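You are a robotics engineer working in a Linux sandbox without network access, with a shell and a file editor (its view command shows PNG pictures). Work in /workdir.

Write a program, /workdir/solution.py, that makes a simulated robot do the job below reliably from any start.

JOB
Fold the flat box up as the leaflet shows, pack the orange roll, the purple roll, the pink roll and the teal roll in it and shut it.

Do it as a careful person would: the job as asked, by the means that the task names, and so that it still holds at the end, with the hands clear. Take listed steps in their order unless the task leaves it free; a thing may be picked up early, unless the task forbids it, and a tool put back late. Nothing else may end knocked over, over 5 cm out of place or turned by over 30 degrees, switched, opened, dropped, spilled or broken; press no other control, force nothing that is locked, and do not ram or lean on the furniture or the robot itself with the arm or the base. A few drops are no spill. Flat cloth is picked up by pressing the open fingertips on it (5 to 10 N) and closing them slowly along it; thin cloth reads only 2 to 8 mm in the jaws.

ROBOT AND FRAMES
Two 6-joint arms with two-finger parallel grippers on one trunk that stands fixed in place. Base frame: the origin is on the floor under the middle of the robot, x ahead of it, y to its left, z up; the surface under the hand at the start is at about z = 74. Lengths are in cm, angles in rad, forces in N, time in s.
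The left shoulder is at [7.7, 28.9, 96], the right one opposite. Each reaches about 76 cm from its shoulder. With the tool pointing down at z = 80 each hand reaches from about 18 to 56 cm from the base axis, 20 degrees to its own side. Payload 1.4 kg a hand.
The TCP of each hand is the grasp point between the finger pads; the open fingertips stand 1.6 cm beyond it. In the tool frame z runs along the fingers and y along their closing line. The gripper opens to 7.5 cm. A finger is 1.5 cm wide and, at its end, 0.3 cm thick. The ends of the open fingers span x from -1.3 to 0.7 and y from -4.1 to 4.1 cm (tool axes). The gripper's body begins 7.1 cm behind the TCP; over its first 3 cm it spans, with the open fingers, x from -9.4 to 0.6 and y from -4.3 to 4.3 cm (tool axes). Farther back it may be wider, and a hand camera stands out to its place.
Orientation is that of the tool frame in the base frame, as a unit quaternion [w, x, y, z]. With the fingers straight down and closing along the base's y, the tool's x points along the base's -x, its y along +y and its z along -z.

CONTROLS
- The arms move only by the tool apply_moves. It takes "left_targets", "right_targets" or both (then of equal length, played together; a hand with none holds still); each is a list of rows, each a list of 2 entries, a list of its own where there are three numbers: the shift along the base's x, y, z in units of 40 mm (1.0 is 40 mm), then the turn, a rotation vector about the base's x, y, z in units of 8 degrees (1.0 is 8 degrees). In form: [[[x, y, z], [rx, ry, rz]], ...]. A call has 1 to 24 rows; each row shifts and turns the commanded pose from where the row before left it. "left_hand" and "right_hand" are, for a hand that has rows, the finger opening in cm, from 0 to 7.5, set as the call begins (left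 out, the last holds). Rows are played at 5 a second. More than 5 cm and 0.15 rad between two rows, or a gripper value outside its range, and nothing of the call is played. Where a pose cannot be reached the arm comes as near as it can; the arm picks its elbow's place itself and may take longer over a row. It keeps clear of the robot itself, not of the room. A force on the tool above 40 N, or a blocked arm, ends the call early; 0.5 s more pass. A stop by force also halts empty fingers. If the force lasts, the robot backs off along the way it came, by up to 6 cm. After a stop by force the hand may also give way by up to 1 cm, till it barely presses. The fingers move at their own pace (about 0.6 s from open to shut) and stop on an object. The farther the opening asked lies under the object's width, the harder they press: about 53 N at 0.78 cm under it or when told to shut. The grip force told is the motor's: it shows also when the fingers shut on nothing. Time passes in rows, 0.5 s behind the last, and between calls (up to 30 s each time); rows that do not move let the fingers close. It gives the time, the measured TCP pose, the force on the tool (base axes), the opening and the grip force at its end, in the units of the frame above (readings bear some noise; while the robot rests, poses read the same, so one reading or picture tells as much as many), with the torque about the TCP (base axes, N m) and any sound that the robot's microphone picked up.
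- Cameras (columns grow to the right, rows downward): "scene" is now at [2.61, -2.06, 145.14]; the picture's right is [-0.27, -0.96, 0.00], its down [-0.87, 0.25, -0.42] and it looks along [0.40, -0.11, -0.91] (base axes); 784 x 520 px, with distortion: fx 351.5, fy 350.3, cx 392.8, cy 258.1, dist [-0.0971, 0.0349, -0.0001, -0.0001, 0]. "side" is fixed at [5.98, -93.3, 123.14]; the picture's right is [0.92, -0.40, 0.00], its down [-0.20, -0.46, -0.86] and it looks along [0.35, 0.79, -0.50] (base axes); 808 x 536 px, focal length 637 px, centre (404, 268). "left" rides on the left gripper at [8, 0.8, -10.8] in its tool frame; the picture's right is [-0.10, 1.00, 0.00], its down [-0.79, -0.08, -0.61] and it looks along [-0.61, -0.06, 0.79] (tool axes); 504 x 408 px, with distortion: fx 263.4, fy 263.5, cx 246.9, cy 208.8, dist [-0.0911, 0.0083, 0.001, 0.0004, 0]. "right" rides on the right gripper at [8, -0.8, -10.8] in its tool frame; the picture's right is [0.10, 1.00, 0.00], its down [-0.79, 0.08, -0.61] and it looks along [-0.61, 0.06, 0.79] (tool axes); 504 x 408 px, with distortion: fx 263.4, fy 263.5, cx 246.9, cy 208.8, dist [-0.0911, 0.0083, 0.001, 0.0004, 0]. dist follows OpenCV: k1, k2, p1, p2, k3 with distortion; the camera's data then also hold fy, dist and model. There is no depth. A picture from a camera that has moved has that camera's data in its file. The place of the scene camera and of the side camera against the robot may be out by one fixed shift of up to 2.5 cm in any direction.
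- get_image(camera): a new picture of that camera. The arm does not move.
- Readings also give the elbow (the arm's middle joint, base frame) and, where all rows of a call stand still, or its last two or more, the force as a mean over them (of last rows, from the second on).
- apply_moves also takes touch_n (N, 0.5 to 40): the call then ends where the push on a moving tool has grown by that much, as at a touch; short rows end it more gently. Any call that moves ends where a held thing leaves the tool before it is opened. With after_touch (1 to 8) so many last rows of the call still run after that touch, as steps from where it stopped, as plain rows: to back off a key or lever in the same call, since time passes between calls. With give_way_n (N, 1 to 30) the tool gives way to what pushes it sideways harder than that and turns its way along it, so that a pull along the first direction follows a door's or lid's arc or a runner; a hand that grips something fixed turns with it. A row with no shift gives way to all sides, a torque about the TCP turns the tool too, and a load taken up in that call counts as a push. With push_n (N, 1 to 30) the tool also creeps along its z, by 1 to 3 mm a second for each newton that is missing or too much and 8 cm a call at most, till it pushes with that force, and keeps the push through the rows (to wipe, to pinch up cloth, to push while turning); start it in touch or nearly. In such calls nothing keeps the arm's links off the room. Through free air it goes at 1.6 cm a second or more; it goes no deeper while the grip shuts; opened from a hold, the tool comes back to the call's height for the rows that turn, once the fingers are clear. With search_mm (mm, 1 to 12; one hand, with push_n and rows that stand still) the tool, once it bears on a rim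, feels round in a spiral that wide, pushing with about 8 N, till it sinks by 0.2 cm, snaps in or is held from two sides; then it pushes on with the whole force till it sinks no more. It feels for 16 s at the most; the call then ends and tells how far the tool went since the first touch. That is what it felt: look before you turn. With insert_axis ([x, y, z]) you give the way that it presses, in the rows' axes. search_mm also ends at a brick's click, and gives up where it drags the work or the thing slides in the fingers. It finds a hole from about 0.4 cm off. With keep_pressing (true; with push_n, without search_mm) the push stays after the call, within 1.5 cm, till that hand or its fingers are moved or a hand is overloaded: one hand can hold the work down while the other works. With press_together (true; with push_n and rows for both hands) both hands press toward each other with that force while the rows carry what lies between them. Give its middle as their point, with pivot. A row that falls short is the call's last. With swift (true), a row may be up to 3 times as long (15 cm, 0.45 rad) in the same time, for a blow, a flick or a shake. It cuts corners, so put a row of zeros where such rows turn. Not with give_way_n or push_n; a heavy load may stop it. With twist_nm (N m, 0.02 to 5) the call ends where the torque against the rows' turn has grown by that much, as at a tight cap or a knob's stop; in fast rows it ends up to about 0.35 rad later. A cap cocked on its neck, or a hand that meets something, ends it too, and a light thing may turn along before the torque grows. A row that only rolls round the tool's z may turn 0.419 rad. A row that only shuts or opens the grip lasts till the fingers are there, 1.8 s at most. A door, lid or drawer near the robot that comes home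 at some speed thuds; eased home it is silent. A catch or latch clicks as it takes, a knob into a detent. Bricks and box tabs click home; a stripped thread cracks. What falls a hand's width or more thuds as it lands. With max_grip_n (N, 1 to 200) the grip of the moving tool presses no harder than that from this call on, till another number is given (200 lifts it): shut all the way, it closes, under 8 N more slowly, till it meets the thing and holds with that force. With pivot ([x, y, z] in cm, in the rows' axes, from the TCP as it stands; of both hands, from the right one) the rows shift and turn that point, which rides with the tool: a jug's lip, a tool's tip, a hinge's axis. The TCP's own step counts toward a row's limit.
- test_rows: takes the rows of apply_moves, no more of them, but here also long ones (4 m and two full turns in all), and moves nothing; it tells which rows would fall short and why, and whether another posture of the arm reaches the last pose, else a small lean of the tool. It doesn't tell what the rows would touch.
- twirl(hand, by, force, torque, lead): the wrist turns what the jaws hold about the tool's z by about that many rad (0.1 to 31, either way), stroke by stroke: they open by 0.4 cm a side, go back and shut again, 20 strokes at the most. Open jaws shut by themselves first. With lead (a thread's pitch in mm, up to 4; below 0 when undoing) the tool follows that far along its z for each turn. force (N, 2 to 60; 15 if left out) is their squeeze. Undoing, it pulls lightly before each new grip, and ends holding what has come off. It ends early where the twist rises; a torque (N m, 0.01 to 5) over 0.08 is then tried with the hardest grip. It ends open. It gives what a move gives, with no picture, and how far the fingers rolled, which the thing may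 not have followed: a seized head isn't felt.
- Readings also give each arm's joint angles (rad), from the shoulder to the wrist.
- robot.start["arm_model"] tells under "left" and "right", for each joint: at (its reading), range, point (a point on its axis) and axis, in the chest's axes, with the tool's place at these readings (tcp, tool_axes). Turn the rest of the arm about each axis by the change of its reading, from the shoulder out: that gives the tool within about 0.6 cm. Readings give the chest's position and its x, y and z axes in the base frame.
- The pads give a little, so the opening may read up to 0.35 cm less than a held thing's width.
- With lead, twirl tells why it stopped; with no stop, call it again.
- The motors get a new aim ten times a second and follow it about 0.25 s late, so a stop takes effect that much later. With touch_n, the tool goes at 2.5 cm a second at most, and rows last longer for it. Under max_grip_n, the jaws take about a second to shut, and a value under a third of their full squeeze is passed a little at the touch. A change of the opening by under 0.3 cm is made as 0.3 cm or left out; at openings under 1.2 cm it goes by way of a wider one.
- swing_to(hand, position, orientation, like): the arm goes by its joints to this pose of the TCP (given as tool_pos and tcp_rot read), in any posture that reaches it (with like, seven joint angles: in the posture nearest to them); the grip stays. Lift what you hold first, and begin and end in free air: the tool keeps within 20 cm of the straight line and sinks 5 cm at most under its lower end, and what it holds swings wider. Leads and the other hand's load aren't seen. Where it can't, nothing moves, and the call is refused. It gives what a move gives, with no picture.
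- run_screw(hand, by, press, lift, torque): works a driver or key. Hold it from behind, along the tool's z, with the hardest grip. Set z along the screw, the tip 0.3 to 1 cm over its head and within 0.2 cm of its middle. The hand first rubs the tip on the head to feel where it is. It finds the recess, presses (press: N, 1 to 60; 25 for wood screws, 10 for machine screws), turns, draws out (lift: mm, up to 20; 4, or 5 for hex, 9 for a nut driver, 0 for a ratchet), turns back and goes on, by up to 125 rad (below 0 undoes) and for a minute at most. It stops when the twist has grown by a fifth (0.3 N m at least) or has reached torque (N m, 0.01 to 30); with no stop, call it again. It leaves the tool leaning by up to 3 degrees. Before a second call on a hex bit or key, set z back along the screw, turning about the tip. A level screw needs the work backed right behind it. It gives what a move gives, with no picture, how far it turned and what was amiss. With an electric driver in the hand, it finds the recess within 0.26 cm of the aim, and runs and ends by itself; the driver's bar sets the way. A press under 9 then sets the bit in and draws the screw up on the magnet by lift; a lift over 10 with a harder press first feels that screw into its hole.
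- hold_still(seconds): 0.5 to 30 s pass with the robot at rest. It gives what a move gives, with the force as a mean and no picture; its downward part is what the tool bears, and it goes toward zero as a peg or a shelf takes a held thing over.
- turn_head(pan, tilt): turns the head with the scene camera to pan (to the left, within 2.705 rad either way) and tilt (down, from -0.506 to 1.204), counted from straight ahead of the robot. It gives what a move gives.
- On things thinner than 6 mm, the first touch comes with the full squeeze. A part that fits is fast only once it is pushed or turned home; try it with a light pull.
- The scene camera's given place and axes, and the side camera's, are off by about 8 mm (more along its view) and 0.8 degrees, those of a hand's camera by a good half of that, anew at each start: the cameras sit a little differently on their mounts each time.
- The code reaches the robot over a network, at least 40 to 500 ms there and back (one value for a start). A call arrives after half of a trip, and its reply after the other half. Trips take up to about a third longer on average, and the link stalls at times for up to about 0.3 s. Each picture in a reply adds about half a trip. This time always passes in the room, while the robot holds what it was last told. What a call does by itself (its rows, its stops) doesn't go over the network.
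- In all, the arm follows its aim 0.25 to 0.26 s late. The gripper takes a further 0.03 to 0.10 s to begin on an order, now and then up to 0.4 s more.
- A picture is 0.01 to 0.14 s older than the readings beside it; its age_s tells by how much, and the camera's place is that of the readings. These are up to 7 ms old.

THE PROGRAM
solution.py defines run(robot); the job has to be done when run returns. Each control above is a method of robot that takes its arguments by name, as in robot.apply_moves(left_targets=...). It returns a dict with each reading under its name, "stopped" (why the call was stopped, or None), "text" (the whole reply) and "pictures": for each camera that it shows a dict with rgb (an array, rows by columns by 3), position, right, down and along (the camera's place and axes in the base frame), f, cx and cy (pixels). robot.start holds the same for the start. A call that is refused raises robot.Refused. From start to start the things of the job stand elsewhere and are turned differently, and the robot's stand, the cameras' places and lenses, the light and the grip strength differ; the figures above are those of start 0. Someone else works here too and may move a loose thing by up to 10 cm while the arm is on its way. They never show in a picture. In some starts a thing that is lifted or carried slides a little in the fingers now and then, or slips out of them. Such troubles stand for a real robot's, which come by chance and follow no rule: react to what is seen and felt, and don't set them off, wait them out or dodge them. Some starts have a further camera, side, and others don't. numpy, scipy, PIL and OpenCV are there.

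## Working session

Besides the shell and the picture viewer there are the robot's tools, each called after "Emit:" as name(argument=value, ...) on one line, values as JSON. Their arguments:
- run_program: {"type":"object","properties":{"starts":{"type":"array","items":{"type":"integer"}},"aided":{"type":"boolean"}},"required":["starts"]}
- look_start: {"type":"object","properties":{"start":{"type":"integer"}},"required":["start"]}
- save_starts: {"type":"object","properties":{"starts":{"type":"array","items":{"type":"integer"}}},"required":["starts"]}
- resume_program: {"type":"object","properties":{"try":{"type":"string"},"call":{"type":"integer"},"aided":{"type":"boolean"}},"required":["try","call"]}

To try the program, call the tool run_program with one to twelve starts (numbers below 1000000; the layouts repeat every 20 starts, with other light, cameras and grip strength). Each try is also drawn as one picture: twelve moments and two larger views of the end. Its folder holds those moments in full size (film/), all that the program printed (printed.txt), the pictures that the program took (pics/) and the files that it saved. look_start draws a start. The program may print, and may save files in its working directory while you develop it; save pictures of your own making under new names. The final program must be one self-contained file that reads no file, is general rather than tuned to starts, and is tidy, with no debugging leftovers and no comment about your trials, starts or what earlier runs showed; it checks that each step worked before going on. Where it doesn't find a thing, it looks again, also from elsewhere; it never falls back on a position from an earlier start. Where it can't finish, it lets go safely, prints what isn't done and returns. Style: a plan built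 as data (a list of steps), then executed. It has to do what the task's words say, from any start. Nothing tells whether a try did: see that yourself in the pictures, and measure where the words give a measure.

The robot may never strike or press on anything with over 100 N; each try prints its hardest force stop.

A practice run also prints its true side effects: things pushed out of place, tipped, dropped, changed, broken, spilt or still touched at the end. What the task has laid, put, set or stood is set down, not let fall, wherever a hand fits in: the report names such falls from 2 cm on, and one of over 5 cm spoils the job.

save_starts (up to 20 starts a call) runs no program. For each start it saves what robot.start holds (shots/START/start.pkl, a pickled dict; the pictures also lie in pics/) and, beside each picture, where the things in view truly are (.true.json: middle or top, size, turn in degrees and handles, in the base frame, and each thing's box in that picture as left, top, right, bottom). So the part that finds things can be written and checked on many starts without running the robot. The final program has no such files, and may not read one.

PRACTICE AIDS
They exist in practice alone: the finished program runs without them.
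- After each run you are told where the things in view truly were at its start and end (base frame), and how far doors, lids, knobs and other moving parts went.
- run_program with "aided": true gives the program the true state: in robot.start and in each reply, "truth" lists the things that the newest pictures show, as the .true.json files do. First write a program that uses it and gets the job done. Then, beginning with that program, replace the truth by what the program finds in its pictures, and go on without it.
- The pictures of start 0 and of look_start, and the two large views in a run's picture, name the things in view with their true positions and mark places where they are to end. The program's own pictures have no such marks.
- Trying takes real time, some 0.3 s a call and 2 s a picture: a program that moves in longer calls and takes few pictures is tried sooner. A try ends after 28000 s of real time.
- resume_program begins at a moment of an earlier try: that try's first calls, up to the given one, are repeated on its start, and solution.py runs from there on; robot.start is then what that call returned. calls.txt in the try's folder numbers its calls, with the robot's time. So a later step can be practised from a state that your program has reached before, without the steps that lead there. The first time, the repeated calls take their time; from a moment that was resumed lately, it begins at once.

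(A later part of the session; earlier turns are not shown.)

Emit:
run_program(starts=[4,9,5,11,14,17], aided=true)

```text
start 4: the program ran to its end; ended at 746 s after 458 calls; force stops 0; side effects: none; picture: runs/103_start4/film.png
truly, at the start (base frame, cm): flat box middle [32.6, -15.0, 74.1], turned -157.0 degrees; orange roll middle [31.0, 20.2, 75.5], turned -141.0 degrees; flat box inside top [32.6, -15.2, 74.3], turned -157.0 degrees; purple roll middle [30.8, 11.6, 75.5], turned -106.0 degrees; pink roll middle [39.6, 20.1, 75.5], turned -71.0 degrees; teal roll middle [39.4, 11.5, 75.5], turned -36.0 degrees; label roll tray middle [35.2, 15.8, 74.6], turned -91.0 degrees; flat box inner wall middle [26.6, -1.1, 74.1], turned to 0.0 degrees (shut 90.0, open 0.0); flat box front wall middle [28.4, -5.3, 74.1], turned to -0.0 degrees (shut 90.0, open 0.0); flat box wall top middle [27.5, -3.1, 74.1], turned to 0.0 degrees (shut 90.0, open 0.0); flat box right front ear middle [19.1, -9.1, 74.1], turned to 0.0 degrees (shut 90.0, open 0.0); flat box left front ear middle [37.7, -1.2, 74.1], turned to 0.0 degrees (shut 90.0, open 0.0); flat box right side middle [23.3, -19.0, 74.1], turned to 0.0 degrees (shut 90.0, open 0.0); flat box left side middle [41.9, -11.1, 74.1], turned to 0.0 degrees (shut 90.0, open 0.0); flat box back wall middle [36.7, -24.8, 74.1], turned to -0.0 degrees (shut 90.0, open 0.0); flat box right back ear middle [27.4, -28.7, 74.1], turned to 0.0 degrees (shut 90.0, open 0.0)
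truly, at the end (base frame, cm): flat box middle [36.3, -17.9, 74.2], turned 179.0 degrees; orange roll middle [31.0, 20.2, 75.5], turned -141.0 degrees; flat box inside top [36.3, -18.1, 74.3], turned 179.0 degrees; purple roll middle [30.8, 11.6, 75.5], turned -106.0 degrees; pink roll middle [39.6, 20.1, 75.5], turned -71.0 degrees; teal roll middle [39.4, 11.5, 75.5], turned -36.0 degrees; flat box lid flap middle [35.6, -48.3, 74.5], turned to 12.9 degrees (shut 90.0, open 0.0); flat box lid middle [35.8, -38.7, 74.1], turned to 0.0 degrees (shut 90.0, open 0.0); flat box right lid wing middle [26.7, -38.7, 74.6], turned to 18.9 degrees (shut 90.0, open 0.0); flat box left lid wing middle [44.9, -39.1, 74.5], turned to 12.6 degrees (shut 90.0, open 0.0); flat box back wall middle [36.0, -28.6, 74.2], turned to -0.0 degrees (shut 90.0, open 0.0); flat box right back ear middle [26.0, -28.2, 74.6], turned to 0.0 degrees (shut 90.0, open 0.0); flat box left back ear middle [46.1, -28.7, 74.7], turned to -0.0 degrees (shut 90.0, open 0.0); flat box right side middle [26.2, -17.7, 74.6], turned to 12.5 degrees (shut 90.0, open 0.0); flat box left side middle [46.4, -18.2, 74.7], turned to 15.1 degrees (shut 90.0, open 0.0); label roll tray middle [35.2, 15.8, 74.6], turned -91.0 degrees
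truly, parts that move: flat box inner wall turns from 90 (shut) to 0 (open) degrees: 0 at the start, -0.8 to 15.3 on the way, 1.9 at the end; flat box front wall turns from 90 (shut) to 0 (open) degrees: -0 at the start, -0.1 to 0.1 on the way, 0 at the end; flat box wall top turns from 90 (shut) to 0 (open) degrees: 0 at the start, 0 to 45.8 on the way, 19.8 at the end; flat box right front ear turns from 90 (shut) to 0 (open) degrees: 0 at the start, 0 to 0 on the way, -0 at the end; flat box left front ear turns from 90 (shut) to 0 (open) degrees: 0 at the start, 0 to 0 on the way, -0 at the end; flat box right side turns from 90 (shut) to 0 (open) degrees: 0 at the start, 0 to 36.1 on the way, 12.5 at the end; flat box left side turns from 90 (shut) to 0 (open) degrees: 0 at the start, 0 to 37.2 on the way, 15.1 at the end; flat box back wall turns from 90 (shut) to 0 (open) degrees: -0 at the start, -0.1 to 0.1 on the way, -0 at the end

start 9: the program ran to its end; ended at 528 s after 312 calls; force stops 0; side effects: none; picture: runs/103_start9/film.png
truly, at the start (base frame, cm): flat box middle [43.9, -13.4, 74.1], turned -170.0 degrees; orange roll middle [41.6, 24.7, 75.5], turned -147.0 degrees; flat box inside top [43.9, -13.5, 74.3], turned -170.0 degrees; purple roll middle [40.5, 16.2, 75.5], turned -112.0 degrees; pink roll middle [50.1, 23.7, 75.5], turned -77.0 degrees; teal roll middle [49.1, 15.1, 75.5], turned -42.0 degrees; flat box right front ear middle [32.1, -4.5, 74.1], turned to 0.0 degrees (shut 90.0, open 0.0); flat box right side middle [33.9, -15.1, 74.1], turned to 0.0 degrees (shut 90.0, open 0.0); flat box front wall middle [42.1, -2.9, 74.1], turned to -0.0 degrees (shut 90.0, open 0.0); flat box wall top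 middle [41.7, -0.6, 74.1], turned to 0.0 degrees (shut 90.0, open 0.0); flat box inner wall middle [41.3, 1.6, 74.1], turned to 0.0 degrees (shut 90.0, open 0.0); label roll tray middle [45.3, 19.9, 74.6], turned -97.0 degrees; flat box right back ear middle [35.7, -25.5, 74.1], turned to 0.0 degrees (shut 90.0, open 0.0); flat box left front ear middle [52.0, -1.1, 74.1], turned to 0.0 degrees (shut 90.0, open 0.0); flat box back wall middle [45.7, -23.8, 74.1], turned to -0.0 degrees (shut 90.0, open 0.0); flat box left side middle [53.9, -11.7, 74.1], turned to 0.0 degrees (shut 90.0, open 0.0)
truly, at the end (base frame, cm): flat box middle [38.4, -15.5, 74.2], turned -180.0 degrees; orange roll middle [41.6, 24.7, 75.5], turned -147.0 degrees; flat box inside top [38.4, -15.6, 74.3], turned -180.0 degrees; purple roll middle [40.5, 16.2, 75.5], turned -112.0 degrees; pink roll middle [50.1, 23.7, 75.5], turned -77.0 degrees; teal roll middle [49.1, 15.1, 75.5], turned -42.0 degrees; flat box lid flap middle [38.6, -45.7, 74.7], turned to 21.9 degrees (shut 90.0, open 0.0); flat box lid middle [38.5, -36.2, 74.1], turned to 0.0 degrees (shut 90.0, open 0.0); flat box right lid wing middle [29.4, -36.5, 74.6], turned to 18.5 degrees (shut 90.0, open 0.0); flat box left lid wing middle [47.6, -36.4, 74.6], turned to 18.1 degrees (shut 90.0, open 0.0); flat box back wall middle [38.5, -26.1, 74.2], turned to -0.0 degrees (shut 90.0, open 0.0); flat box right back ear middle [28.5, -26.1, 74.9], turned to 0.0 degrees (shut 90.0, open 0.0); flat box left back ear middle [48.4, -26.0, 74.8], turned to 0.0 degrees (shut 90.0, open 0.0); flat box right side middle [28.5, -15.5, 74.9], turned to 23.8 degrees (shut 90.0, open 0.0); flat box left side middle [48.4, -15.4,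 74.8], turned to 19.1 degrees (shut 90.0, open 0.0); door lever middle [13.9, 67.2, 102.1], turned to -0.0 degrees (shut 0.0, open 40.0)
truly, parts that move: flat box right front ear turns from 90 (shut) to 0 (open) degrees: 0 at the start, 0 to 0.1 on the way, 0 at the end; flat box right side turns from 90 (shut) to 0 (open) degrees: 0 at the start, 0 to 53 on the way, 23.8 at the end; flat box front wall turns from 90 (shut) to 0 (open) degrees: -0 at the start, -0 to 0.1 on the way, 0 at the end; flat box wall top turns from 90 (shut) to 0 (open) degrees: 0 at the start, 0 to 41.2 on the way, 16.2 at the end; flat box inner wall turns from 90 (shut) to 0 (open) degrees: 0 at the start, -1.1 to 14.8 on the way, -0.9 at the end; flat box right back ear turns from 90 (shut) to 0 (open) degrees: 0 at the start, 0 to 0 on the way, 0 at the end; flat box left front ear turns from 90 (shut) to 0 (open) degrees: 0 at the start, 0 to 0 on the way, -0 at the end; flat box back wall turns from 90 (shut) to 0 (open) degrees: -0 at the start, -0.1 to 0.1 on the way, -0 at the end

start 5: the program ran to its end; ended at 621 s after 310 calls; force stops 0; side effects: none; picture: runs/103_start5/film.png
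truly, at the start (base frame, cm): flat box middle [32.9, -13.7, 74.1], turned 164.0 degrees; orange roll middle [29.9, 21.4, 75.5], turned -136.0 degrees; flat box inside top [32.9, -13.9, 74.3], turned 164.0 degrees; purple roll middle [30.5, 12.8, 75.5], turned -101.0 degrees; pink roll middle [38.5, 22.0, 75.5], turned -66.0 degrees; teal roll middle [39.1, 13.4, 75.5], turned -31.0 degrees; label roll tray middle [34.5, 17.4, 74.6], turned -86.0 degrees; flat box front wall middle [36.0, -3.5, 74.1], turned to -0.0 degrees (shut 90.0, open 0.0); flat box wall top middle [36.6, -1.3, 74.1], turned to 0.0 degrees (shut 90.0, open 0.0); flat box right front ear middle [26.3, -0.5, 74.1], turned to 0.0 degrees (shut 90.0, open 0.0); flat box right side middle [23.2, -10.8, 74.1], turned to 0.0 degrees (shut 90.0, open 0.0); flat box inner wall middle [37.2, 0.9, 74.1], turned to 0.0 degrees (shut 90.0, open 0.0); flat box left front ear middle [45.7, -6.2, 74.1], turned to 0.0 degrees (shut 90.0, open 0.0); flat box left side middle [42.6, -16.6, 74.1], turned to 0.0 degrees (shut 90.0, open 0.0); flat box back wall middle [29.9, -23.9, 74.1], turned to -0.0 degrees (shut 90.0, open 0.0); flat box right back ear middle [20.3, -21.0, 74.1], turned to 0.0 degrees (shut 90.0, open 0.0)
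truly, at the end (base frame, cm): flat box middle [37.4, -18.1, 74.2], turned 176.0 degrees; orange roll middle [29.9, 21.4, 75.5], turned -136.0 degrees; flat box inside top [37.4, -18.2, 74.3], turned 176.0 degrees; purple roll middle [30.5, 12.8, 75.5], turned -101.0 degrees; pink roll middle [38.5, 22.0, 75.5], turned -66.0 degrees; teal roll middle [39.1, 13.4, 75.5], turned -31.0 degrees; flat box lid flap middle [35.6, -48.3, 74.7], turned to 22.9 degrees (shut 90.0, open 0.0); flat box lid middle [36.2, -38.7, 74.1], turned to 0.0 degrees (shut 90.0, open 0.0); flat box right lid wing middle [27.0, -38.4, 74.5], turned to 14.1 degrees (shut 90.0, open 0.0); flat box left lid wing middle [45.3, -39.6, 74.5], turned to 13.7 degrees (shut 90.0, open 0.0); flat box back wall middle [36.8, -28.7, 74.2], turned to -0.0 degrees (shut 90.0, open 0.0); flat box right back ear middle [26.9, -28.0, 74.9], turned to 0.0 degrees (shut 90.0, open 0.0); flat box left back ear middle [46.8, -29.2, 74.7], turned to -0.0 degrees (shut 90.0, open 0.0); flat box right side middle [27.5, -17.4, 74.9], turned to 21.3 degrees (shut 90.0, open 0.0); flat box left side middle [47.5, -18.7, 74.7], turned to 16.4 degrees (shut 90.0, open 0.0); label roll tray middle [34.5, 17.4, 74.6], turned -86.0 degrees
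truly, parts that move: flat box front wall turns from 90 (shut) to 0 (open) degrees: -0 at the start, -0 to 0.4 on the way, -0 at the end; flat box wall top turns from 90 (shut) to 0 (open) degrees: 0 at the start, 0 to 37.6 on the way, 15.2 at the end; flat box right front ear turns from 90 (shut) to 0 (open) degrees: 0 at the start, 0 to 0.3 on the way, 0.2 at the end; flat box right side turns from 90 (shut) to 0 (open) degrees: 0 at the start, 0 to 48.1 on the way, 21.3 at the end; flat box inner wall turns from 90 (shut) to 0 (open) degrees: 0 at the start, -0.2 to 14.8 on the way, -0.2 at the end; flat box left front ear turns from 90 (shut) to 0 (open) degrees: 0 at the start, 0 to 0 on the way, -0 at the end; flat box left side turns from 90 (shut) to 0 (open) degrees: 0 at the start, 0 to 41.3 on the way, 16.4 at the end; flat box back wall turns from 90 (shut) to 0 (open) degrees: -0 at the start, -0.1 to 0.1 on the way, -0 at the end

start 11: the program ran to its end; ended at 1105 s after 746 calls; force stops 0; side effects: none; picture: runs/103_start11/film.png
truly, at the start (base frame, cm): flat box middle [40.1, -27.1, 74.1], turned -180.0 degrees; orange roll middle [41.1, 8.8, 75.5], turned -144.0 degrees; flat box inside top [40.1, -27.3, 74.3], turned -180.0 degrees; purple roll middle [40.4, 0.2, 75.5], turned -109.0 degrees; pink roll middle [49.6, 8.2, 75.5], turned -74.0 degrees; teal roll middle [49.0, -0.4, 75.5], turned -39.0 degrees; flat box right side middle [29.9, -27.1, 74.1], turned to 0.0 degrees (shut 90.0, open 0.0); flat box right front ear middle [30.0, -16.4, 74.1], turned to 0.0 degrees (shut 90.0, open 0.0); flat box front wall middle [40.1, -16.5, 74.1], turned to -0.0 degrees (shut 90.0, open 0.0); flat box wall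 top middle [40.1, -14.2, 74.1], turned to 0.0 degrees (shut 90.0, open 0.0); flat box inner wall middle [40.1, -11.9, 74.1], turned to 0.0 degrees (shut 90.0, open 0.0); label roll tray middle [45.0, 4.2, 74.6], turned -94.0 degrees; flat box right back ear middle [30.0, -37.6, 74.1], turned to 0.0 degrees (shut 90.0, open 0.0); flat box back wall middle [40.1, -37.7, 74.1], turned to -0.0 degrees (shut 90.0, open 0.0); flat box left side middle [50.2, -27.1, 74.1], turned to 0.0 degrees (shut 90.0, open 0.0); flat box left front ear middle [50.1, -16.3, 74.1], turned to 0.0 degrees (shut 90.0, open 0.0)
truly, at the end (base frame, cm): flat box middle [42.2, -27.7, 74.2], turned 175.0 degrees; orange roll middle [41.1, 8.8, 75.5], turned -144.0 degrees; flat box inside top [42.2, -27.9, 74.3], turned 175.0 degrees; purple roll middle [40.4, 0.2, 75.5], turned -109.0 degrees; pink roll middle [49.6, 8.2, 75.5], turned -74.0 degrees; teal roll middle [49.0, -0.4, 75.5], turned -39.0 degrees; flat box lid flap middle [39.7, -57.9, 74.6], turned to 17.1 degrees (shut 90.0, open 0.0); flat box lid middle [40.5, -48.4, 74.1], turned to 0.0 degrees (shut 90.0, open 0.0); flat box left lid wing middle [49.6, -49.4, 74.5], turned to 15.3 degrees (shut 90.0, open 0.0); flat box right lid wing middle [31.4, -47.9, 74.7], turned to 23.5 degrees (shut 90.0, open 0.0); flat box back wall middle [41.3, -38.3, 74.2], turned to -0.0 degrees (shut 90.0, open 0.0); flat box left back ear middle [51.4, -39.0, 74.2], turned to 0.0 degrees (shut 90.0, open 0.0); flat box right back ear middle [31.3, -37.4, 74.3], turned to 0.1 degrees (shut 90.0, open 0.0); door lever middle [13.9, 52.2, 102.1], turned to -0.0 degrees (shut 0.0, open 40.0); flat box left side middle [52.3, -28.5, 74.2],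 turned to 0.0 degrees (shut 90.0, open 0.0); flat box right side middle [32.1, -26.9, 74.3], turned to 4.0 degrees (shut 90.0, open 0.0)
truly, parts that move: flat box right side turns from 90 (shut) to 0 (open) degrees: 0 at the start, 0 to 20.8 on the way, 4 at the end; flat box right front ear turns from 90 (shut) to 0 (open) degrees: 0 at the start, 0 to 0.2 on the way, 0.2 at the end; flat box front wall turns from 90 (shut) to 0 (open) degrees: -0 at the start, -0.1 to 0.1 on the way, 0 at the end; flat box wall top turns from 90 (shut) to 0 (open) degrees: 0 at the start, 0 to 44.5 on the way, 18 at the end; flat box inner wall turns from 90 (shut) to 0 (open) degrees: 0 at the start, -1.1 to 13.9 on the way, -0.8 at the end; flat box right back ear turns from 90 (shut) to 0 (open) degrees: 0 at the start, 0 to 0.1 on the way, 0.1 at the end; flat box back wall turns from 90 (shut) to 0 (open) degrees: -0 at the start, -0.1 to 0.1 on the way, -0 at the end; flat box left side turns from 90 (shut) to 0 (open) degrees: 0 at the start, 0 to 11.6 on the way, 0 at the end

start 14: the program ran to its end; ended at 564 s after 265 calls; force stops 0; side effects: none; picture: runs/103_start14/film.png
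truly, at the start (base frame, cm): flat box middle [35.2, -19.3, 74.1], turned 147.0 degrees; orange roll middle [31.4, 14.2, 75.5], turned -146.0 degrees; flat box inside top [35.1, -19.4, 74.3], turned 147.0 degrees; purple roll middle [30.5, 5.6, 75.5], turned -111.0 degrees; pink roll middle [40.0, 13.2, 75.5], turned -76.0 degrees; teal roll middle [39.0, 4.7, 75.5], turned -41.0 degrees; label roll tray middle [35.2, 9.4, 74.6], turned -96.0 degrees; flat box right front ear middle [32.5, -4.8, 74.1], turned to 0.0 degrees (shut 90.0, open 0.0); flat box right side middle [26.7, -13.8, 74.1], turned to 0.0 degrees (shut 90.0, open 0.0); flat box front wall middle [40.9, -10.3, 74.1], turned to -0.0 degrees (shut 90.0, open 0.0); flat box inner wall middle [43.4, -6.5, 74.1], turned to 0.0 degrees (shut 90.0, open 0.0); flat box right back ear middle [21.0, -22.7, 74.1], turned to 0.0 degrees (shut 90.0, open 0.0); flat box wall top middle [42.2, -8.4, 74.1], turned to 0.0 degrees (shut 90.0, open 0.0); flat box back wall middle [29.5, -28.2, 74.1], turned to -0.0 degrees (shut 90.0, open 0.0); flat box left side middle [43.7, -24.7, 74.1], turned to 0.0 degrees (shut 90.0, open 0.0); flat box left front ear middle [49.5, -15.7, 74.1], turned to 0.0 degrees (shut 90.0, open 0.0)
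truly, at the end (base frame, cm): flat box middle [38.3, -17.8, 74.2], turned 171.0 degrees; orange roll middle [31.4, 14.2, 75.5], turned -146.0 degrees; flat box inside top [38.3, -18.0, 74.3], turned 171.0 degrees; purple roll middle [30.5, 5.6, 75.5], turned -111.0 degrees; pink roll middle [40.0, 13.2, 75.5], turned -76.0 degrees; teal roll middle [39.0, 4.7, 75.5], turned -41.0 degrees; flat box lid flap middle [33.7, -47.8, 74.6], turned to 15.8 degrees (shut 90.0, open 0.0); flat box lid middle [35.2, -38.3, 74.1], turned to 0.0 degrees (shut 90.0, open 0.0); flat box left lid wing middle [44.2, -40.0, 74.5], turned to 14.2 degrees (shut 90.0, open 0.0); flat box right lid wing middle [26.1, -37.2, 74.5], turned to 14.1 degrees (shut 90.0, open 0.0); flat box back wall middle [36.7, -28.3, 74.2], turned to -0.0 degrees (shut 90.0, open 0.0); flat box left back ear middle [46.6, -29.8, 74.6], turned to 0.0 degrees (shut 90.0, open 0.0); flat box right back ear middle [26.8, -26.7, 74.6], turned to 0.0 degrees (shut 90.0, open 0.0); flat box left side middle [48.3, -19.4, 74.6], turned to 13.0 degrees (shut 90.0, open 0.0); flat box right side middle [28.4, -16.3, 74.6], turned to 13.3 degrees (shut 90.0, open 0.0); door lever middle [3.9, 57.2, 102.1], turned to -0.0 degrees (shut 0.0, open 40.0)
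truly, parts that move: flat box right front ear turns from 90 (shut) to 0 (open) degrees: 0 at the start, 0 to 0.1 on the way, 0.1 at the end; flat box right side turns from 90 (shut) to 0 (open) degrees: 0 at the start, 0 to 34.8 on the way, 13.3 at the end; flat box front wall turns from 90 (shut) to 0 (open) degrees: -0 at the start, -0 to 0.1 on the way, 0 at the end; flat box inner wall turns from 90 (shut) to 0 (open) degrees: 0 at the start, -1 to 14.7 on the way, -0.7 at the end; flat box right back ear turns from 90 (shut) to 0 (open) degrees: 0 at the start, 0 to 0 on the way, 0 at the end; flat box wall top turns from 90 (shut) to 0 (open) degrees: 0 at the start, 0 to 38.8 on the way, 15.5 at the end; flat box back wall turns from 90 (shut) to 0 (open) degrees: -0 at the start, -0.1 to -0 on the way, -0 at the end; flat box left side turns from 90 (shut) to 0 (open) degrees: 0 at the start, 0 to 35.1 on the way, 13 at the end

start 17: the program ran to its end; ended at 695 s after 444 calls; force stops 0; side effects: none; picture: runs/103_start17/film.png
truly, at the start (base frame, cm): flat box middle [43.0, -21.0, 74.1], turned -173.0 degrees; orange roll middle [40.7, 11.8, 75.5], turned -140.0 degrees; flat box inside top [43.0, -21.2, 74.3], turned -173.0 degrees; purple roll middle [40.7, 3.2, 75.5], turned -105.0 degrees; pink roll middle [49.3, 11.8, 75.5], turned -70.0 degrees; teal roll middle [49.3, 3.2, 75.5], turned -35.0 degrees; door lever middle [13.9, 57.2, 102.1], turned to -0.0 degrees (shut 0.0, open 40.0); flat box right side middle [32.9, -22.3, 74.1], turned to 0.0 degrees (shut 90.0, open 0.0); flat box right front ear middle [31.6, -11.6, 74.1], turned to 0.0 degrees (shut 90.0, open 0.0); flat box front wall middle [41.7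, -10.5, 74.1], turned to -0.0 degrees (shut 90.0, open 0.0); flat box right back ear middle [34.3, -32.7, 74.1], turned to 0.0 degrees (shut 90.0, open 0.0); flat box wall top middle [41.4, -8.2, 74.1], turned to 0.0 degrees (shut 90.0, open 0.0); flat box inner wall middle [41.1, -6.0, 74.1], turned to 0.0 degrees (shut 90.0, open 0.0); flat box back wall middle [44.3, -31.6, 74.1], turned to -0.0 degrees (shut 90.0, open 0.0); flat box left side middle [53.0, -19.8, 74.1], turned to 0.0 degrees (shut 90.0, open 0.0); flat box left front ear middle [51.7, -9.1, 74.1], turned to 0.0 degrees (shut 90.0, open 0.0)
truly, at the end (base frame, cm): flat box middle [37.6, -20.2, 74.2], turned 178.0 degrees; orange roll middle [40.7, 11.8, 75.5], turned -140.0 degrees; flat box inside top [37.6, -20.4, 74.3], turned 178.0 degrees; purple roll middle [40.7, 3.2, 75.5], turned -105.0 degrees; pink roll middle [49.3, 11.8, 75.5], turned -70.0 degrees; teal roll middle [49.3, 3.2, 75.5], turned -35.0 degrees; flat box lid flap middle [36.7, -50.4, 74.8], turned to 25.4 degrees (shut 90.0, open 0.0); flat box lid middle [37.0, -40.9, 74.1], turned to 0.0 degrees (shut 90.0, open 0.0); flat box right lid wing middle [27.8, -40.9, 74.4], turned to 11.1 degrees (shut 90.0, open 0.0); flat box left lid wing middle [46.1, -41.4, 74.5], turned to 15.5 degrees (shut 90.0, open 0.0); flat box back wall middle [37.3, -30.8, 74.2], turned to -0.0 degrees (shut 90.0, open 0.0); flat box right back ear middle [27.3, -30.4, 74.7], turned to 0.1 degrees (shut 90.0, open 0.0); flat box left back ear middle [47.3, -31.0, 74.7], turned to 0.0 degrees (shut 90.0, open 0.0); door lever middle [13.9, 57.2, 102.1], turned to -0.0 degrees (shut 0.0, open 40.0); flat box right side middle [27.6, -19.9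, 74.7], turned to 17.2 degrees (shut 90.0, open 0.0); flat box left side middle [47.6, -20.5, 74.8], turned to 18.0 degrees (shut 90.0, open 0.0)
truly, parts that move: door lever turns from 0 (shut) to 40 (open) degrees: -0 at the start, -0 to -0 on the way, -0 at the end; flat box right side turns from 90 (shut) to 0 (open) degrees: 0 at the start, 0 to 40.8 on the way, 17.2 at the end; flat box right front ear turns from 90 (shut) to 0 (open) degrees: 0 at the start, 0 to 0.1 on the way, 0.1 at the end; flat box front wall turns from 90 (shut) to 0 (open) degrees: -0 at the start, -0.1 to 0.1 on the way, -0 at the end; flat box right back ear turns from 90 (shut) to 0 (open) degrees: 0 at the start, 0 to 0.1 on the way, 0.1 at the end; flat box wall top turns from 90 (shut) to 0 (open) degrees: 0 at the start, -0.1 to 32.7 on the way, 11.5 at the end; flat box inner wall turns from 90 (shut) to 0 (open) degrees: 0 at the start, -0.5 to 14.9 on the way, 0.8 at the end; flat box back wall turns from 90 (shut) to 0 (open) degrees: -0 at the start, -0.1 to 0.1 on the way, -0 at the end
```

```bash
cd /workdir; for s in 11 4 17; do echo "-- $s"; grep -h -E "FOLD|FAILED|STOP|room" runs/103_start$s/notes.txt | sed -E 's/ F-?[0-9]+,/ F/g' | cut -c1-200; done; for s in 9 5 14; do echo "-- $s"; grep -h -E "FOLD|FAILED|STOP" runs/103_start$s/notes.txt | cut -d'|' -f1 | cut -c6- | tr '\n' ';'; echo; done
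```

```text
-- 11
FOLD fs 0>12 est 0 rest 0 S20 | -2:-0 o6.2 g16 F20 c-2 | 3:11 o6.1 g16 F20 | 9:0 o4.7 g0 F20
FOLD fs 0>12 est 0 rest 0 S20 | -2:0 o6.4 g16 F20 c-2 | 3:11 o6.3 g16 F20 | 9:0 o3.9 g0 F21
FOLD fs 0>12 est 0 rest 0 S9 | -2:0 o6.3 g11 F21 c-3 | 3:11 o6.2 g9 F20 | 9:0 o3.9 g0 F21
FOLD fs 0>0 est 0 rest 0 S24 | -2:0 o6.3 g20 F19 c-3 | 3:0 o4.6 g0 F19 b-0.4
FOLD fs 0>12 est 0 rest 0 S6 | -2:0 o6.4 g4 F19 c-2 | 3:12 o6.3 g6 F20 | 9:0 o4.0 g0 F21
FOLD fs 0>12 est 0 rest 0 S20 | -2:0 o6.3 g16 F19 c-4 | 3:11 o6.2 g16 F20 | 9:0 o5.5 g0 F18
FOLD fs 0>12 est 0 rest 0 S20 | -2:-0 o6.2 g16 F19 c-3 | 3:11 o6.2 g16 F19 | 9:0 o5.0 g0 F19
FOLD fs 0>12 est 0 rest 0 S9 | -2:0 o6.3 g9 F19 c-3 | 3:11 o6.2 g8 F20 | 9:0 o3.9 g0 F20
FOLD fs 0>0 est 0 rest 0 S24 | -2:0 o6.1 g20 F21 c-3 | 3:0 o4.1 g0 F20
FOLD fs 0>12 est 0 rest 0 S6 | -2:0 o6.2 g7 F19 c-2 | 3:11 o6.2 g5 F18 | 9:0 o4.6 g0 F20
FAILED the far side does not come off the table
FOLD ns 0>12 est 0 rest 0 S20 | -2:0 o6.2 g16 F23 c-3 | 3:11 o6.2 g15 F22 | 9:0 o5.4 g0 F18
FOLD ns 0>12 est 0 rest 0 S20 | -2:0 o6.2 g16 F26 c-3 | 3:11 o6.2 g15 F22 | 9:0 o5.1 g0 F21
FOLD ns 0>12 est 0 rest 0 S9 | -2:0 o5.7 g10 F15 c-2 | 3:9 o5.7 g8 F20 | 10:0 o4.0 g0 F20
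FOLD ns 0>0 est 0 rest 0 S24 | -2:0 o6.3 g20 F22 c-3 | 3:0 o3.9 g0 F20
FOLD ns 0>12 est 0 rest 0 S6 | -2:0 o5.9 g9 F15 c-3 | 3:10 o5.9 g7 F19 | 10:0 o4.0 g0 F18
FOLD ns 0>12 est 0 rest 0 S20 | -2:0 o5.7 g16 F15 c-3 | 3:10 o5.6 g16 F20 | 10:0 o4.6 g0 F19
FOLD ns 0>12 est 0 rest 0 S20 | -2:0 o5.7 g15 F17 c-3 | 3:10 o5.6 g16 F20 | 10:0 o4.8 g0 F21
FOLD ns 0>11 est 0 rest 1 S9 | -2:0 o5.6 g8 F15 c-3 | 3:8 o5.5 g5 F20 | 10:1 o4.1 g0 F18
FOLD ns 0>0 est 0 rest 2 S24 | -2:4 o4.5 g20 F19 c-2 | 3:11 o4.1 g10 F21
FOLD ns 0>21 est 5 rest 4 S6 | -2:2 o5.8 g4 F16 c-2 | 3:12 o5.5 g7 F21 | 10:21 o5.5 g5 F22 | 17:4 o4.0 g0 F21
FAILED the near side does not come off the table
FOLD iw 0>30 est 2 rest 5 -1 S13 | -2:0+-0 o6.3 g8 F18 c-2 | 3:5+5 o6.2 g14 F20 | 9:10+9 o6.2 g11 F19 | 16:14+14 o6.0 g8 F18 | 22:5+-1 o4.0 g0 F15 b-0.4
FOLD iw 2>31 est 3 rest 9 -0 S13 | -1:6+-0 o6.1 g13 F20 c-3 | 5:12+5 o6.0 g10 F20 | 11:17+9 o5.9 g9 F20 | 18:22+13 o5.5 g8 F20 | 25:26+11 o4.3 g6 F16 b-0.4
FOLD iw 3>40 est 8 rest 11 -1 S6 | -1:10+-0 o5.7 g10 F18 c-3 | 5:16+4 o5.6 g7 F20 | 12:22+8 o5.3 g8 F22 | 20:27+11 o4.9 g5 F20 b-0.2 | 29:34+14 o4.6 g6 F19 b-0.2
FOLD iw 8>47 est 13 rest 18 -1 S6 | -1:11+-1 o6.2 g9 F20 c-3 | 5:18+3 o6.2 g6 F20 | 11:24+7 o5.8 g6 F20 | 18:30+10 o5.4 g5 F19 b-0.2 | 25:35+13 o5.1 g5 F18 b-0.3 | 33:44+13 o4.7 g7 F23 b-0.4
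FOLD fwg 0>12 est 0 rest 0 S20 | -3:0 o6.0 g16 F20 c-3 | 2:10 o6.0 g16 F21 | 7:0 o4.7 g0 F21
FOLD fwg 0>12 est 0 rest 0 S20 | -3:0 o6.1 g16 F20 c-2 | 2:10 o6.0 g16 F20 | 7:0 o5.5 g0 F20
FOLD fwg 0>13 est 0 rest 1 S9 | -3:0 o6.0 g11 F21 c-3 | 2:10 o6.0 g10 F21 | 7:1 o3.8 g0 F21
FOLD fwg 0>0 est 0 rest 1 S24 | -3:4 o4.8 g19 F19 c-3 | 2:9 o4.0 g6 F19
FOLD fwg 0>12 est 0 rest 1 S6 | -3:2 o5.7 g6 F19 c-3 | 2:11 o5.7 g6 F21 | 7:1 o3.8 g0 F20
FOLD fwg 0>37 est 15 rest 15 S20 | -3:1 o6.5 g16 F19 c-3 | 2:12 o6.5 g16 F21 | 6:21 o6.4 g16 F19 | 11:30 o6.2 g14 F19 | 15:39 o5.6 g9 F18 | 21:15 o4.0 g0 F16 b-0.4
FOLD nwg 0>12 est 0 rest 0 S20 | -3:0 o6.1 g16 F17 c-3 | 2:10 o6.1 g16 F24 | 7:0 o5.0 g0 F24
FOLD nwg 0>12 est 0 rest 0 S20 | -3:0 o6.5 g16 F19 c-1 | 2:10 o6.4 g16 F23 | 6:0 o5.7 g0 F23
FOLD nwg 0>13 est 0 rest 1 S9 | -3:0 o6.2 g11 F18 c-3 | 2:9 o6.2 g10 F24 | 7:1 o4.0 g0 F22
FOLD nwg 0>0 est 0 rest 0 S24 | -3:3 o5.5 g16 F22 c-3 | 2:12 o4.6 g13 F23
FOLD nwg 0>12 est 0 rest 1 S6 | -3:0 o6.3 g4 F20 c-0 | 2:9 o6.2 g6 F24 | 7:1 o4.6 g0 F20
FOLD nwg 0>31 est 11 rest 9 S20 | -3:1 o6.5 g16 F22 c-1 | 2:10 o6.4 g15 F24 | 6:20 o6.3 g16 F22 | 11:29 o6.2 g15 F23 | 15:9 o5.4 g0 F24
FOLD nwg 11>40 est 16 rest 24 S6 | -1:10 o6.5 g8 F22 c-3 | 3:22 o6.4 g4 F24 | 8:32 o5.9 g12 F25 | 13:43 o5.3 g10 F25 | 18:53 o4.9 g8 F25
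FOLD flap 0>36 est 14 rest 17 S20 | -3:0 o6.3 g16 F21 c-2 | 2:11 o6.2 g15 F21 | 7:20 o6.2 g16 F21 | 11:29 o5.8 g9 F21 | 16:37 o5.1 g8 F19 | 23:39 o3.9 g4 F17 b-0.6
-- 4
FOLD fs 0>21 est 5 rest 7 S20 | -2:0 o5.8 g17 F19 c-2 | 3:10 o5.7 g16 F19 | 10:19 o5.7 g17 F20 | 16:7 o4.2 g0 F19
FOLD fs 5>40 est 16 rest 15 S6 | -1:7 o6.6 g7 F19 c-3 | 4:18 o6.6 g4 F20 | 10:28 o6.2 g5 F20 | 16:36 o5.9 g6 F19 b-0.2 | 23:37 o5.5 g6 F17 b-1.1
room ['plan_thumb'] 0 1 [ 39. -16.  -5.]
FOLD ns 0>12 est 0 rest 0 S20 | -2:0 o6.5 g17 F26 c-3 | 3:12 o6.4 g17 F24 | 9:0 o4.7 g0 F24
FOLD ns 0>34 est 13 rest 12 S20 | -2:0 o6.1 g18 F19 c-3 | 3:10 o6.0 g18 F25 | 9:20 o5.9 g17 F25 | 15:28 o5.5 g11 F22 | 22:36 o4.7 g8 F25 | 33:12 o3.7 g0 F23
FOLD iw 0>30 est 2 rest 4 -1 S13 | -2:0+-0 o6.5 g10 F20 c-1 | 3:5+4 o6.2 g9 F18 | 10:10+9 o6.0 g11 F19 | 16:14+14 o5.8 g9 F19 | 22:4+-1 o4.8 g0 F17 b-0.3
FOLD iw 2>39 est 8 rest 12 2 S13 | -1:4+-1 o6.4 g10 F21 c-2 | 5:12+5 o6.3 g15 F22 | 11:16+9 o6.3 g9 F20 | 17:21+13 o5.8 g8 F19 | 24:28+14 o5.3 g8 F20 b-0.3 | 32:29+11 o4.1 g5 F15 b-1.4
FOLD iw 8>46 est 12 rest 20 2 S6 | -1:12+2 o6.3 g6 F20 c-3 | 5:20+6 o6.0 g8 F20 | 11:26+10 o5.6 g6 F20 | 18:32+13 o5.2 g6 F19 b-0.2 | 27:39+15 o4.8 g6 F18 b-0.4 | 36:46+14 o4.3 g4 F17 b-0.9
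FOLD fwg 0>12 est 0 rest 0 S20 | -3:0 o6.5 g17 F19 c-2 | 2:12 o6.4 g17 F19 | 6:0 o6.0 g0 F20
FOLD fwg 0>12 est 0 rest 0 S20 | -3:0 o6.2 g17 F20 c-2 | 2:10 o6.2 g17 F21 | 7:0 o4.5 g0 F22
FOLD fwg 0>13 est 0 rest 0 S9 | -3:0 o6.2 g10 F20 c-1 | 2:9 o6.2 g8 F21 | 7:0 o4.0 g0 F21
FOLD fwg 0>12 est 0 rest 4 S24 | -3:3 o5.5 g12 F18 c-3 | 2:11 o4.9 g22 F19 | 8:4 o3.9 g0 F19
FOLD fwg 0>12 est 0 rest 4 S6 | -3:4 o6.5 g4 F21 c-1 | 2:10 o6.3 g9 F22 | 7:4 o5.0 g0 F20
FOLD fwg 0>35 est 13 rest 13 S20 | -3:5 o6.4 g17 F20 c-2 | 2:13 o6.3 g17 F21 | 6:23 o6.3 g17 F21 | 11:32 o5.3 g9 F17 | 17:34 o4.5 g6 F17 b-0.6 | 26:13 o4.0 g0 F15 b-1.3
FOLD nwg 0>12 est 0 rest 0 S20 | -3:0 o6.1 g16 F19 c-3 | 2:10 o6.1 g16 F23 | 7:0 o4.5 g0 F21
FOLD nwg 0>12 est 0 rest 0 S20 | -3:0 o6.2 g17 F19 c-3 | 2:11 o6.2 g17 F24 | 7:0 o4.6 g0 F22
FOLD nwg 0>13 est 0 rest 1 S9 | -3:0 o6.3 g9 F18 c-3 | 2:10 o6.3 g8 F24 | 7:1 o4.8 g0 F23
FOLD nwg 0>21 est 5 rest 4 S24 | -3:1 o5.8 g21 F19 c-3 | 2:11 o5.8 g23 F24 | 7:20 o5.7 g20 F23 | 12:4 o3.8 g0 F21
FOLD nwg 5>25 est 7 rest 5 S6 | -1:4 o6.2 g5 F17 c-4 | 3:15 o6.1 g7 F24 | 8:22 o6.1 g5 F24 | 13:5 o4.2 g0 F23
FOLD nwg 7>24 est 7 rest 7 S6 | -1:9 o5.6 g12 F19 c-3 | 3:16 o5.3 g21 F26 | 9:25 o5.3 g3 F26 | 15:7 o3.7 g0 F25
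FOLD nwg 7>43 est 18 rest 19 S10 | -1:7 o6.3 g10 F18 c-3 | 3:16 o6.3 g7 F24 | 8:26 o6.2 g12 F24 | 12:36 o6.0 g4 F26 | 17:46 o5.8 g7 F26
FOLD flap 0>36 est 14 rest 13 S20 | -3:0 o6.6 g16 F22 c-3 | 2:10 o6.5 g16 F21 | 6:20 o6.5 g17 F21 | 11:29 o5.9 g9 F18 | 16:36 o5.1 g9 F19 b-0.2 | 23:13 o3.9 g0 F16 b-0.6
-- 17
room ['plan_thumb'] 0.79 1 [ 39. -20.  -5.]
FOLD fs 0>30 est 10 rest 8 S20 | -2:0 o6.2 g16 F21 c-2 | 3:10 o6.2 g16 F20 | 9:20 o6.1 g16 F20 | 15:29 o5.9 g11 F18 | 21:8 o4.0 g0 F17
FOLD fs 10>36 est 14 rest 18 S6 | -1:8 o6.5 g7 F21 c-3 | 4:19 o6.2 g10 F21 | 10:29 o6.1 g4 F22 | 16:36 o5.5 g9 F20 b-0.2 | 24:38 o4.7 g4 F17 b-0.8 | 34:18 o3.9 g0 F15 b-1.5
FOLD ns 0>12 est 0 rest 0 S20 | -2:0 o5.9 g16 F18 c-3 | 3:10 o5.9 g16 F22 | 9:0 o3.9 g0 F20
FOLD ns 0>21 est 5 rest 5 S20 | -2:-0 o5.9 g16 F17 c-3 | 3:10 o5.9 g16 F23 | 9:19 o5.8 g16 F23 | 15:5 o4.7 g0 F22
FOLD ns 5>14 est 5 rest 6 S6 | -1:9 o6.6 g6 F27 c-4 | 4:16 o6.5 g3 F28 | 10:6 o6.4 g0 F27
FOLD ns 5>39 est 16 rest 17 S6 | -1:6 o6.1 g6 F18 c-3 | 5:16 o6.1 g3 F23 | 11:26 o6.0 g6 F25 | 17:34 o5.7 g10 F24 | 24:41 o5.2 g3 F24 b-0.3
FOLD iw 0>40 est 8 rest 7 -0 S13 | -2:0+-0 o6.5 g11 F20 c-1 | 3:5+4 o6.5 g8 F22 | 9:9+9 o6.4 g13 F20 | 15:13+13 o6.3 g9 F22 | 21:20+15 o6.2 g8 F20 | 27:7+-0 o3.8 g0 F17
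FOLD iw 8>47 est 13 rest 12 1 S6 | -1:7+-0 o6.5 g8 F20 c-3 | 5:12+4 o6.5 g5 F21 | 10:17+8 o6.1 g6 F20 | 17:22+11 o5.8 g7 F20 b-0.2 | 24:27+14 o5.3 g5 F18 b-0.4 | 31:33+15 o5.0 g6 F19 b-0.7
FOLD fwg 0>12 est 0 rest 0 S20 | -3:0 o6.2 g16 F20 c-1 | 2:10 o6.1 g16 F20 | 7:0 o4.1 g0 F21
FOLD fwg 0>12 est 0 rest 0 S20 | -3:0 o5.9 g16 F20 c-1 | 2:9 o5.9 g16 F20 | 7:0 o5.2 g0 F21
FOLD fwg 0>0 est 0 rest 0 S9 | -3:-0 o4.9 g1 F20 c2 | 2:0 o3.7 g0 F20
FOLD fwg 0>12 est 0 rest 2 S24 | -3:0 o6.0 g21 F19 c-3 | 2:10 o5.9 g21 F20 | 7:2 o4.1 g0 F21
FOLD fwg 0>13 est 0 rest 3 S6 | -3:2 o6.1 g6 F20 c-1 | 2:12 o6.0 g6 F20 | 7:3 o5.5 g0 F20
FOLD fwg 0>37 est 14 rest 16 S20 | -3:4 o6.1 g16 F20 c-1 | 2:12 o6.1 g16 F21 | 7:21 o6.0 g16 F20 | 11:30 o5.9 g16 F20 | 16:38 o5.2 g8 F17 | 22:16 o4.1 g0 F16 b-0.4
FOLD nwg 0>12 est 0 rest 0 S20 | -3:0 o6.4 g16 F26 c-2 | 2:11 o6.3 g16 F26 | 6:0 o5.6 g0 F25
FOLD nwg 0>12 est 0 rest 0 S20 | -3:0 o6.1 g17 F19 c-2 | 2:10 o6.0 g16 F25 | 7:0 o5.3 g0 F23
FOLD nwg 0>12 est 0 rest 1 S9 | -3:0 o6.0 g8 F16 c-3 | 2:9 o6.0 g7 F23 | 7:1 o3.8 g0 F20
FOLD nwg 0>28 est 9 rest 10 S24 | -3:1 o6.2 g20 F20 c-4 | 2:11 o6.1 g20 F24 | 7:22 o6.0 g22 F25 | 11:30 o5.2 g11 F26 | 18:10 o3.9 g0 F25
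FOLD nwg 9>34 est 13 rest 11 S6 | -1:11 o6.6 g6 F26 c-4 | 3:22 o6.5 g2 F27 | 8:26 o6.4 g5 F25 | 12:31 o6.4 g4 F27 | 16:11 o4.0 g0 F24
FOLD flap 0>30 est 10 rest 13 S20 | -3:0 o6.3 g16 F20 c-2 | 2:9 o6.2 g16 F19 | 7:18 o6.2 g16 F19 | 11:28 o5.9 g10 F18 | 16:33 o4.7 g7 F14 b-0.3
FOLD flap 10>39 est 16 rest 25 S6 | -1:13 o6.3 g13 F21 c-3 | 3:24 o5.9 g11 F22 | 8:35 o5.5 g4 F22 | 14:45 o4.9 g8 F21 b-0.2 | 20:56 o4.5 g6 F20 b-0.3
-- 9
fs 0>12 est 0 rest 4 S20 ;fs 0>26 est 8 rest 10 S20 ;fs 8>39 est 16 rest 19 S6 ;ns 0>28 est 9 rest 14 S20 ;ns 9>39 est 15 rest 24 S6 ;iw 0>39 est 8 rest 9 -1 S13 ;iw 8>48 est 13 rest 16 -1 S6 ;fwg 0>22 est 5 rest 7 S20 ;fwg 5>42 est 17 rest 18 S6 ;nwg 0>0 est 0 rest 1 S20 ;nwg 0>41 est 17 rest 18 S20 ;flap 0>22 est 5 rest 8 S20 ;flap 5>41 est 17 rest 22 S6 ;
-- 5
fs 0>21 est 5 rest 4 S20 ;fs 5>14 est 5 rest 4 S6 ;fs 5>14 est 5 rest 4 S6 ;fs 5>42 est 17 rest 16 S10 ;ns 0>21 est 5 rest 9 S20 ;ns 5>45 est 19 rest 21 S6 ;iw 0>52 est 16 rest 15 -0 S13 ;fwg 0>22 est 5 rest 9 S20 ;fwg 5>34 est 13 rest 14 S6 ;nwg 0>35 est 13 rest 14 S20 ;flap 0>22 est 5 rest 8 S20 ;flap 5>39 est 16 rest 23 S6 ;
-- 14
fs 0>34 est 13 rest 13 S20 ;ns 0>36 est 14 rest 13 S20 ;iw 0>40 est 8 rest 9 -1 S13 ;iw 8>47 est 13 rest 16 -1 S6 ;fwg 0>37 est 14 rest 14 S20 ;nwg 0>39 est 16 rest 14 S20 ;flap 0>41 est 17 rest 16 S20 ;
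```

```bash
cd /workdir && for s in 11 14 5 17; do echo "-- $s"; sed -n '/^# thumb/,/FOLD/p' runs/103_start$s/log.txt | sed -n '1,/FOLD/p' | grep -v -E "travel|settle|thumb \[|FOLD" | tail -14 | cut -c1-120; sed -n '36,42p' runs/103_start$s/calls.txt | cut -c1-40 | tr '\n' ';'; echo; done
```

```text
-- 11
32 land:809 R2 e0.0,0.0,0.1 r0,0,0 F1,0,2 T-2,8,4 o7.5g0 | 
33 land:809 R2 e0.0,0.0,0.1 r0,0,0 F0,1,1 T-2,2,3 o7.5g0 | 
34 land:809 R2 e-0.1,0.0,0.3 r0,0,0 F-1,-1,3 T-3,-6,3 o7.5g0 | 
35 land:809 R2 e0.0,0.1,0.6 r0,0,0 F0,0,4 T3,-12,6 o7.5g0 | 
36 land:809 R2 e0.0,0.1,0.8 r0,0,0 F-1,0,6 T-3,-14,3 o7.5g0 | 
37 bear:1050 R4 e0.7,0.2,0.1 r0,-2,0 F5,1,2 T-5,-4,-1 o6.6g0 | 
38 bear:1050 R4 e0.9,0.2,0.2 r0,-2,0 F3,1,10 T-5,-24,5 o6.6g0 | 
39 bear:1050 R4 e0.8,0.1,0.1 r0,-2,0 F-3,-1,18 T-7,-48,5 o6.5g0 | 
40 bear:1050 R4 e1.0,0.2,0.3 r0,-3,-1 F4,-1,20 T-17,41,-5 o6.2g16 d7/0.19/0.10 | 
41 bear:1050 R2 e0.5,0.2,0.1 r1,-2,0 F5,-1,20 T-4,83,-8 o6.1g16 d7/0.19/0.09 | fs11
42 bear:1050 R2 e-0.1,0.2,-0.1 r1,-1,0 F3,0,20 T-9,55,6 o4.7g0 d8/0.24/0.09 | fs0
43 bear:1050 R3 e0.5,0.2,-0.1 r1,-2,0 F1,1,8 T-5,28,-5 o5.2g0 | 
44 bear:1050 R3 e0.5,0.1,0.0 r0,-2,0 F1,0,0 T4,2,-3 o5.2g0 | 
45 rise:813 R5 e0.3,0.1,0.0 r0,0,0 F1,0,-2 T2,-7,2 o5.2g0 | 
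36 93.2 s apply_moves;37 95.3 s apply_moves;38 96.7 s apply_moves;39 98.2 s apply_moves;40 99.7 s apply_moves;41 100.8 s apply_moves;42 102.2 s apply_moves;
-- 14
36 land:809 R2 e0.2,0.1,0.5 r0,0,0 F0,-1,6 T0,-13,2 o7.5g0 | 
37 bear:1050 R4 e0.5,0.2,0.1 r1,-1,0 F1,1,-1 T-1,-7,4 o6.7g0 | 
38 bear:1050 R4 e0.6,0.3,0.0 r1,-1,0 F2,0,8 T-4,-17,3 o6.6g0 | 
39 bear:1050 R4 e0.8,0.6,0.2 r1,-2,0 F3,2,20 T-16,58,-2 o6.6g0 | 
40 bear:1050 R4 e0.7,0.5,0.2 r1,-2,0 F5,1,21 T-17,61,-5 o6.4g16 | 
41 bear:1050 R2 e0.6,0.6,0.2 r2,-1,0 F5,2,20 T-8,86,10 o6.4g15 | fs11
42 bear:1050 R2 e0.6,0.5,0.1 r2,-1,0 F5,1,19 T-9,81,2 o6.3g16 | fs20
43 bear:1050 R2 e0.6,0.5,0.1 r2,-1,0 F5,1,19 T-8,60,7 o6.2g14 d7/0.18/0.09 | fs29
44 bear:1050 R2 e0.9,0.4,-0.2 r2,-2,0 F6,1,13 T-9,26,5 o5.2g8 d8/0.24/0.13 | fs35
45 bear:1050 R2 e1.0,0.7,-0.3 r3,2,0 F7,2,16 T-5,15,7 o4.0g0 d9/0.23/0.11 | fs13 B34.9,-19.1,-33.0
46 bear:1050 R1 e0.7,0.5,-0.3 r2,-1,0 F7,0,15 T-8,9,11 o4.0g0 d9/0.27/0.16 | 
47 bear:1050 R3 e0.8,0.2,-0.1 r0,-2,-1 F0,-2,9 T1,1,-7 o4.5g0 |  B34.6,-18.9,-33.0
48 bear:1050 R3 e0.9,0.4,-0.1 r1,-2,0 F1,0,1 T4,-4,-8 o4.6g0 | 
49 rise:813 R5 e0.4,0.1,0.1 r1,0,0 F0,-1,-1 T2,-3,-4 o4.6g0 | 
36 111.0 s apply_moves;37 112.8 s apply_moves;38 114.5 s apply_moves;39 116.3 s apply_moves;40 118.2 s apply_moves;41 119.6 s apply_moves;42 121.3 s apply_moves;
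-- 5
32 land:803 R3 e0.1,0.0,0.2 r0,0,0 F0,0,2 T-7,3,1 o7.5g0 | 
33 land:809 R2 e0.1,-0.1,0.1 r0,0,0 F1,-1,1 T-4,1,2 o7.5g0 | 
34 land:809 R2 e0.1,0.0,0.3 r0,0,0 F0,0,4 T4,-11,0 o7.5g0 | 
35 land:809 R2 e0.1,-0.1,0.6 r0,0,0 F0,-1,6 T5,-13,0 o7.5g0 | 
36 bear:1050 R4 e0.7,0.3,0.0 r1,-1,0 F5,2,0 T1,-4,1 o6.7g1 | 
37 bear:1050 R4 e0.8,0.3,0.1 r1,-1,0 F2,2,10 T7,-30,2 o6.7g0 | 
38 bear:1050 R4 e1.0,0.5,0.3 r1,-2,0 F0,1,20 T16,-33,0 o6.7g0 | 
39 bear:1050 R4 e0.7,0.4,0.2 r0,-2,0 F5,2,20 T-4,60,-4 o6.3g17 |  B33.1,-13.7,-17.0
40 bear:1050 R2 e0.6,0.4,0.2 r2,-1,0 F5,2,21 T4,82,-4 o6.2g16 | fs10
41 bear:1050 R2 e0.7,0.4,0.1 r1,-1,0 F5,2,20 T1,76,-3 o6.2g16 d6/0.15/0.08 | fs20
42 bear:1050 R2 e-0.1,0.4,-0.3 r1,0,0 F4,1,19 T-3,29,5 o3.8g0 d7/0.19/0.08 | fs4 B32.9,-13.7,-16.0
43 bear:1050 R3 e0.8,0.2,-0.2 r1,-2,0 F3,0,8 T1,11,3 o4.4g0 | 
44 bear:1050 R3 e0.5,0.0,-0.2 r0,-1,0 F2,1,-2 T5,0,0 o4.4g0 | 
45 rise:813 R5 e0.6,0.1,0.2 r0,-1,0 F0,0,-2 T3,-7,3 o4.4g0 | 
36 108.9 s apply_moves;37 110.8 s apply_moves;38 112.5 s apply_moves;39 114.2 s apply_moves;40 115.6 s apply_moves;41 116.9 s apply_moves;42 118.6 s apply_moves;
-- 17
57 land:809 R2 e0.1,0.1,0.1 r0,0,0 F0,-1,1 T-1,2,4 o7.4g0 | 
58 land:809 R2 e0.0,0.1,0.2 r0,0,0 F-1,-1,5 T3,-9,0 o7.4g0 | 
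59 land:809 R2 e0.1,0.1,0.5 r0,0,-1 F-1,-1,6 T7,-15,5 o7.4g0 | 
60 bear:1050 R4 e0.9,0.2,0.0 r1,-2,-1 F5,1,1 T2,-5,1 o6.7g0 | 
61 bear:1050 R4 e0.9,0.3,0.2 r1,-2,-1 F2,0,10 T2,-29,6 o6.7g0 | 
62 bear:1050 R4 e1.1,0.2,0.5 r0,-3,-1 F-2,-1,22 T7,-70,10 o6.6g0 | 
63 bear:1050 R4 e1.1,0.2,0.5 r0,-3,-1 F5,-2,21 T-4,44,-4 o6.2g16 d7/0.17/0.11 |  B40.2,-20.0,-1.0
64 bear:1050 R2 e0.9,0.3,0.3 r1,-2,-1 F6,1,20 T-2,78,-6 o6.2g16 d7/0.19/0.10 | fs10
65 bear:1050 R2 e0.8,0.2,0.3 r1,-2,-1 F6,0,20 T-1,72,-9 o6.1g16 d9/0.24/0.10 | fs20
66 bear:1050 R2 e0.8,0.2,0.3 r1,-2,-1 F6,0,18 T3,57,1 o5.9g11 d10/0.31/0.12 | fs29
67 bear:1050 R2 e0.3,0.2,-0.1 r1,-1,0 F5,0,17 T0,21,-2 o4.0g0 d10/0.31/0.14 | fs8
68 bear:1050 R3 e0.8,0.2,0.0 r1,-2,0 F4,0,7 T6,16,-1 o4.5g0 | 
69 bear:1050 R3 e0.5,0.2,-0.1 r1,-2,0 F3,0,-1 T7,1,2 o4.5g0 |  B40.0,-19.9,0.0
70 rise:813 R5 e0.3,0.0,0.1 r0,0,0 F0,-1,-2 T1,-2,1 o4.5g0 | 
36 87.8 s apply_moves;37 90.5 s apply_moves;38 91.6 s apply_moves;39 92.7 s apply_moves;40 93.8 s apply_moves;41 94.9 s apply_moves;42 96.0 s apply_moves;
```

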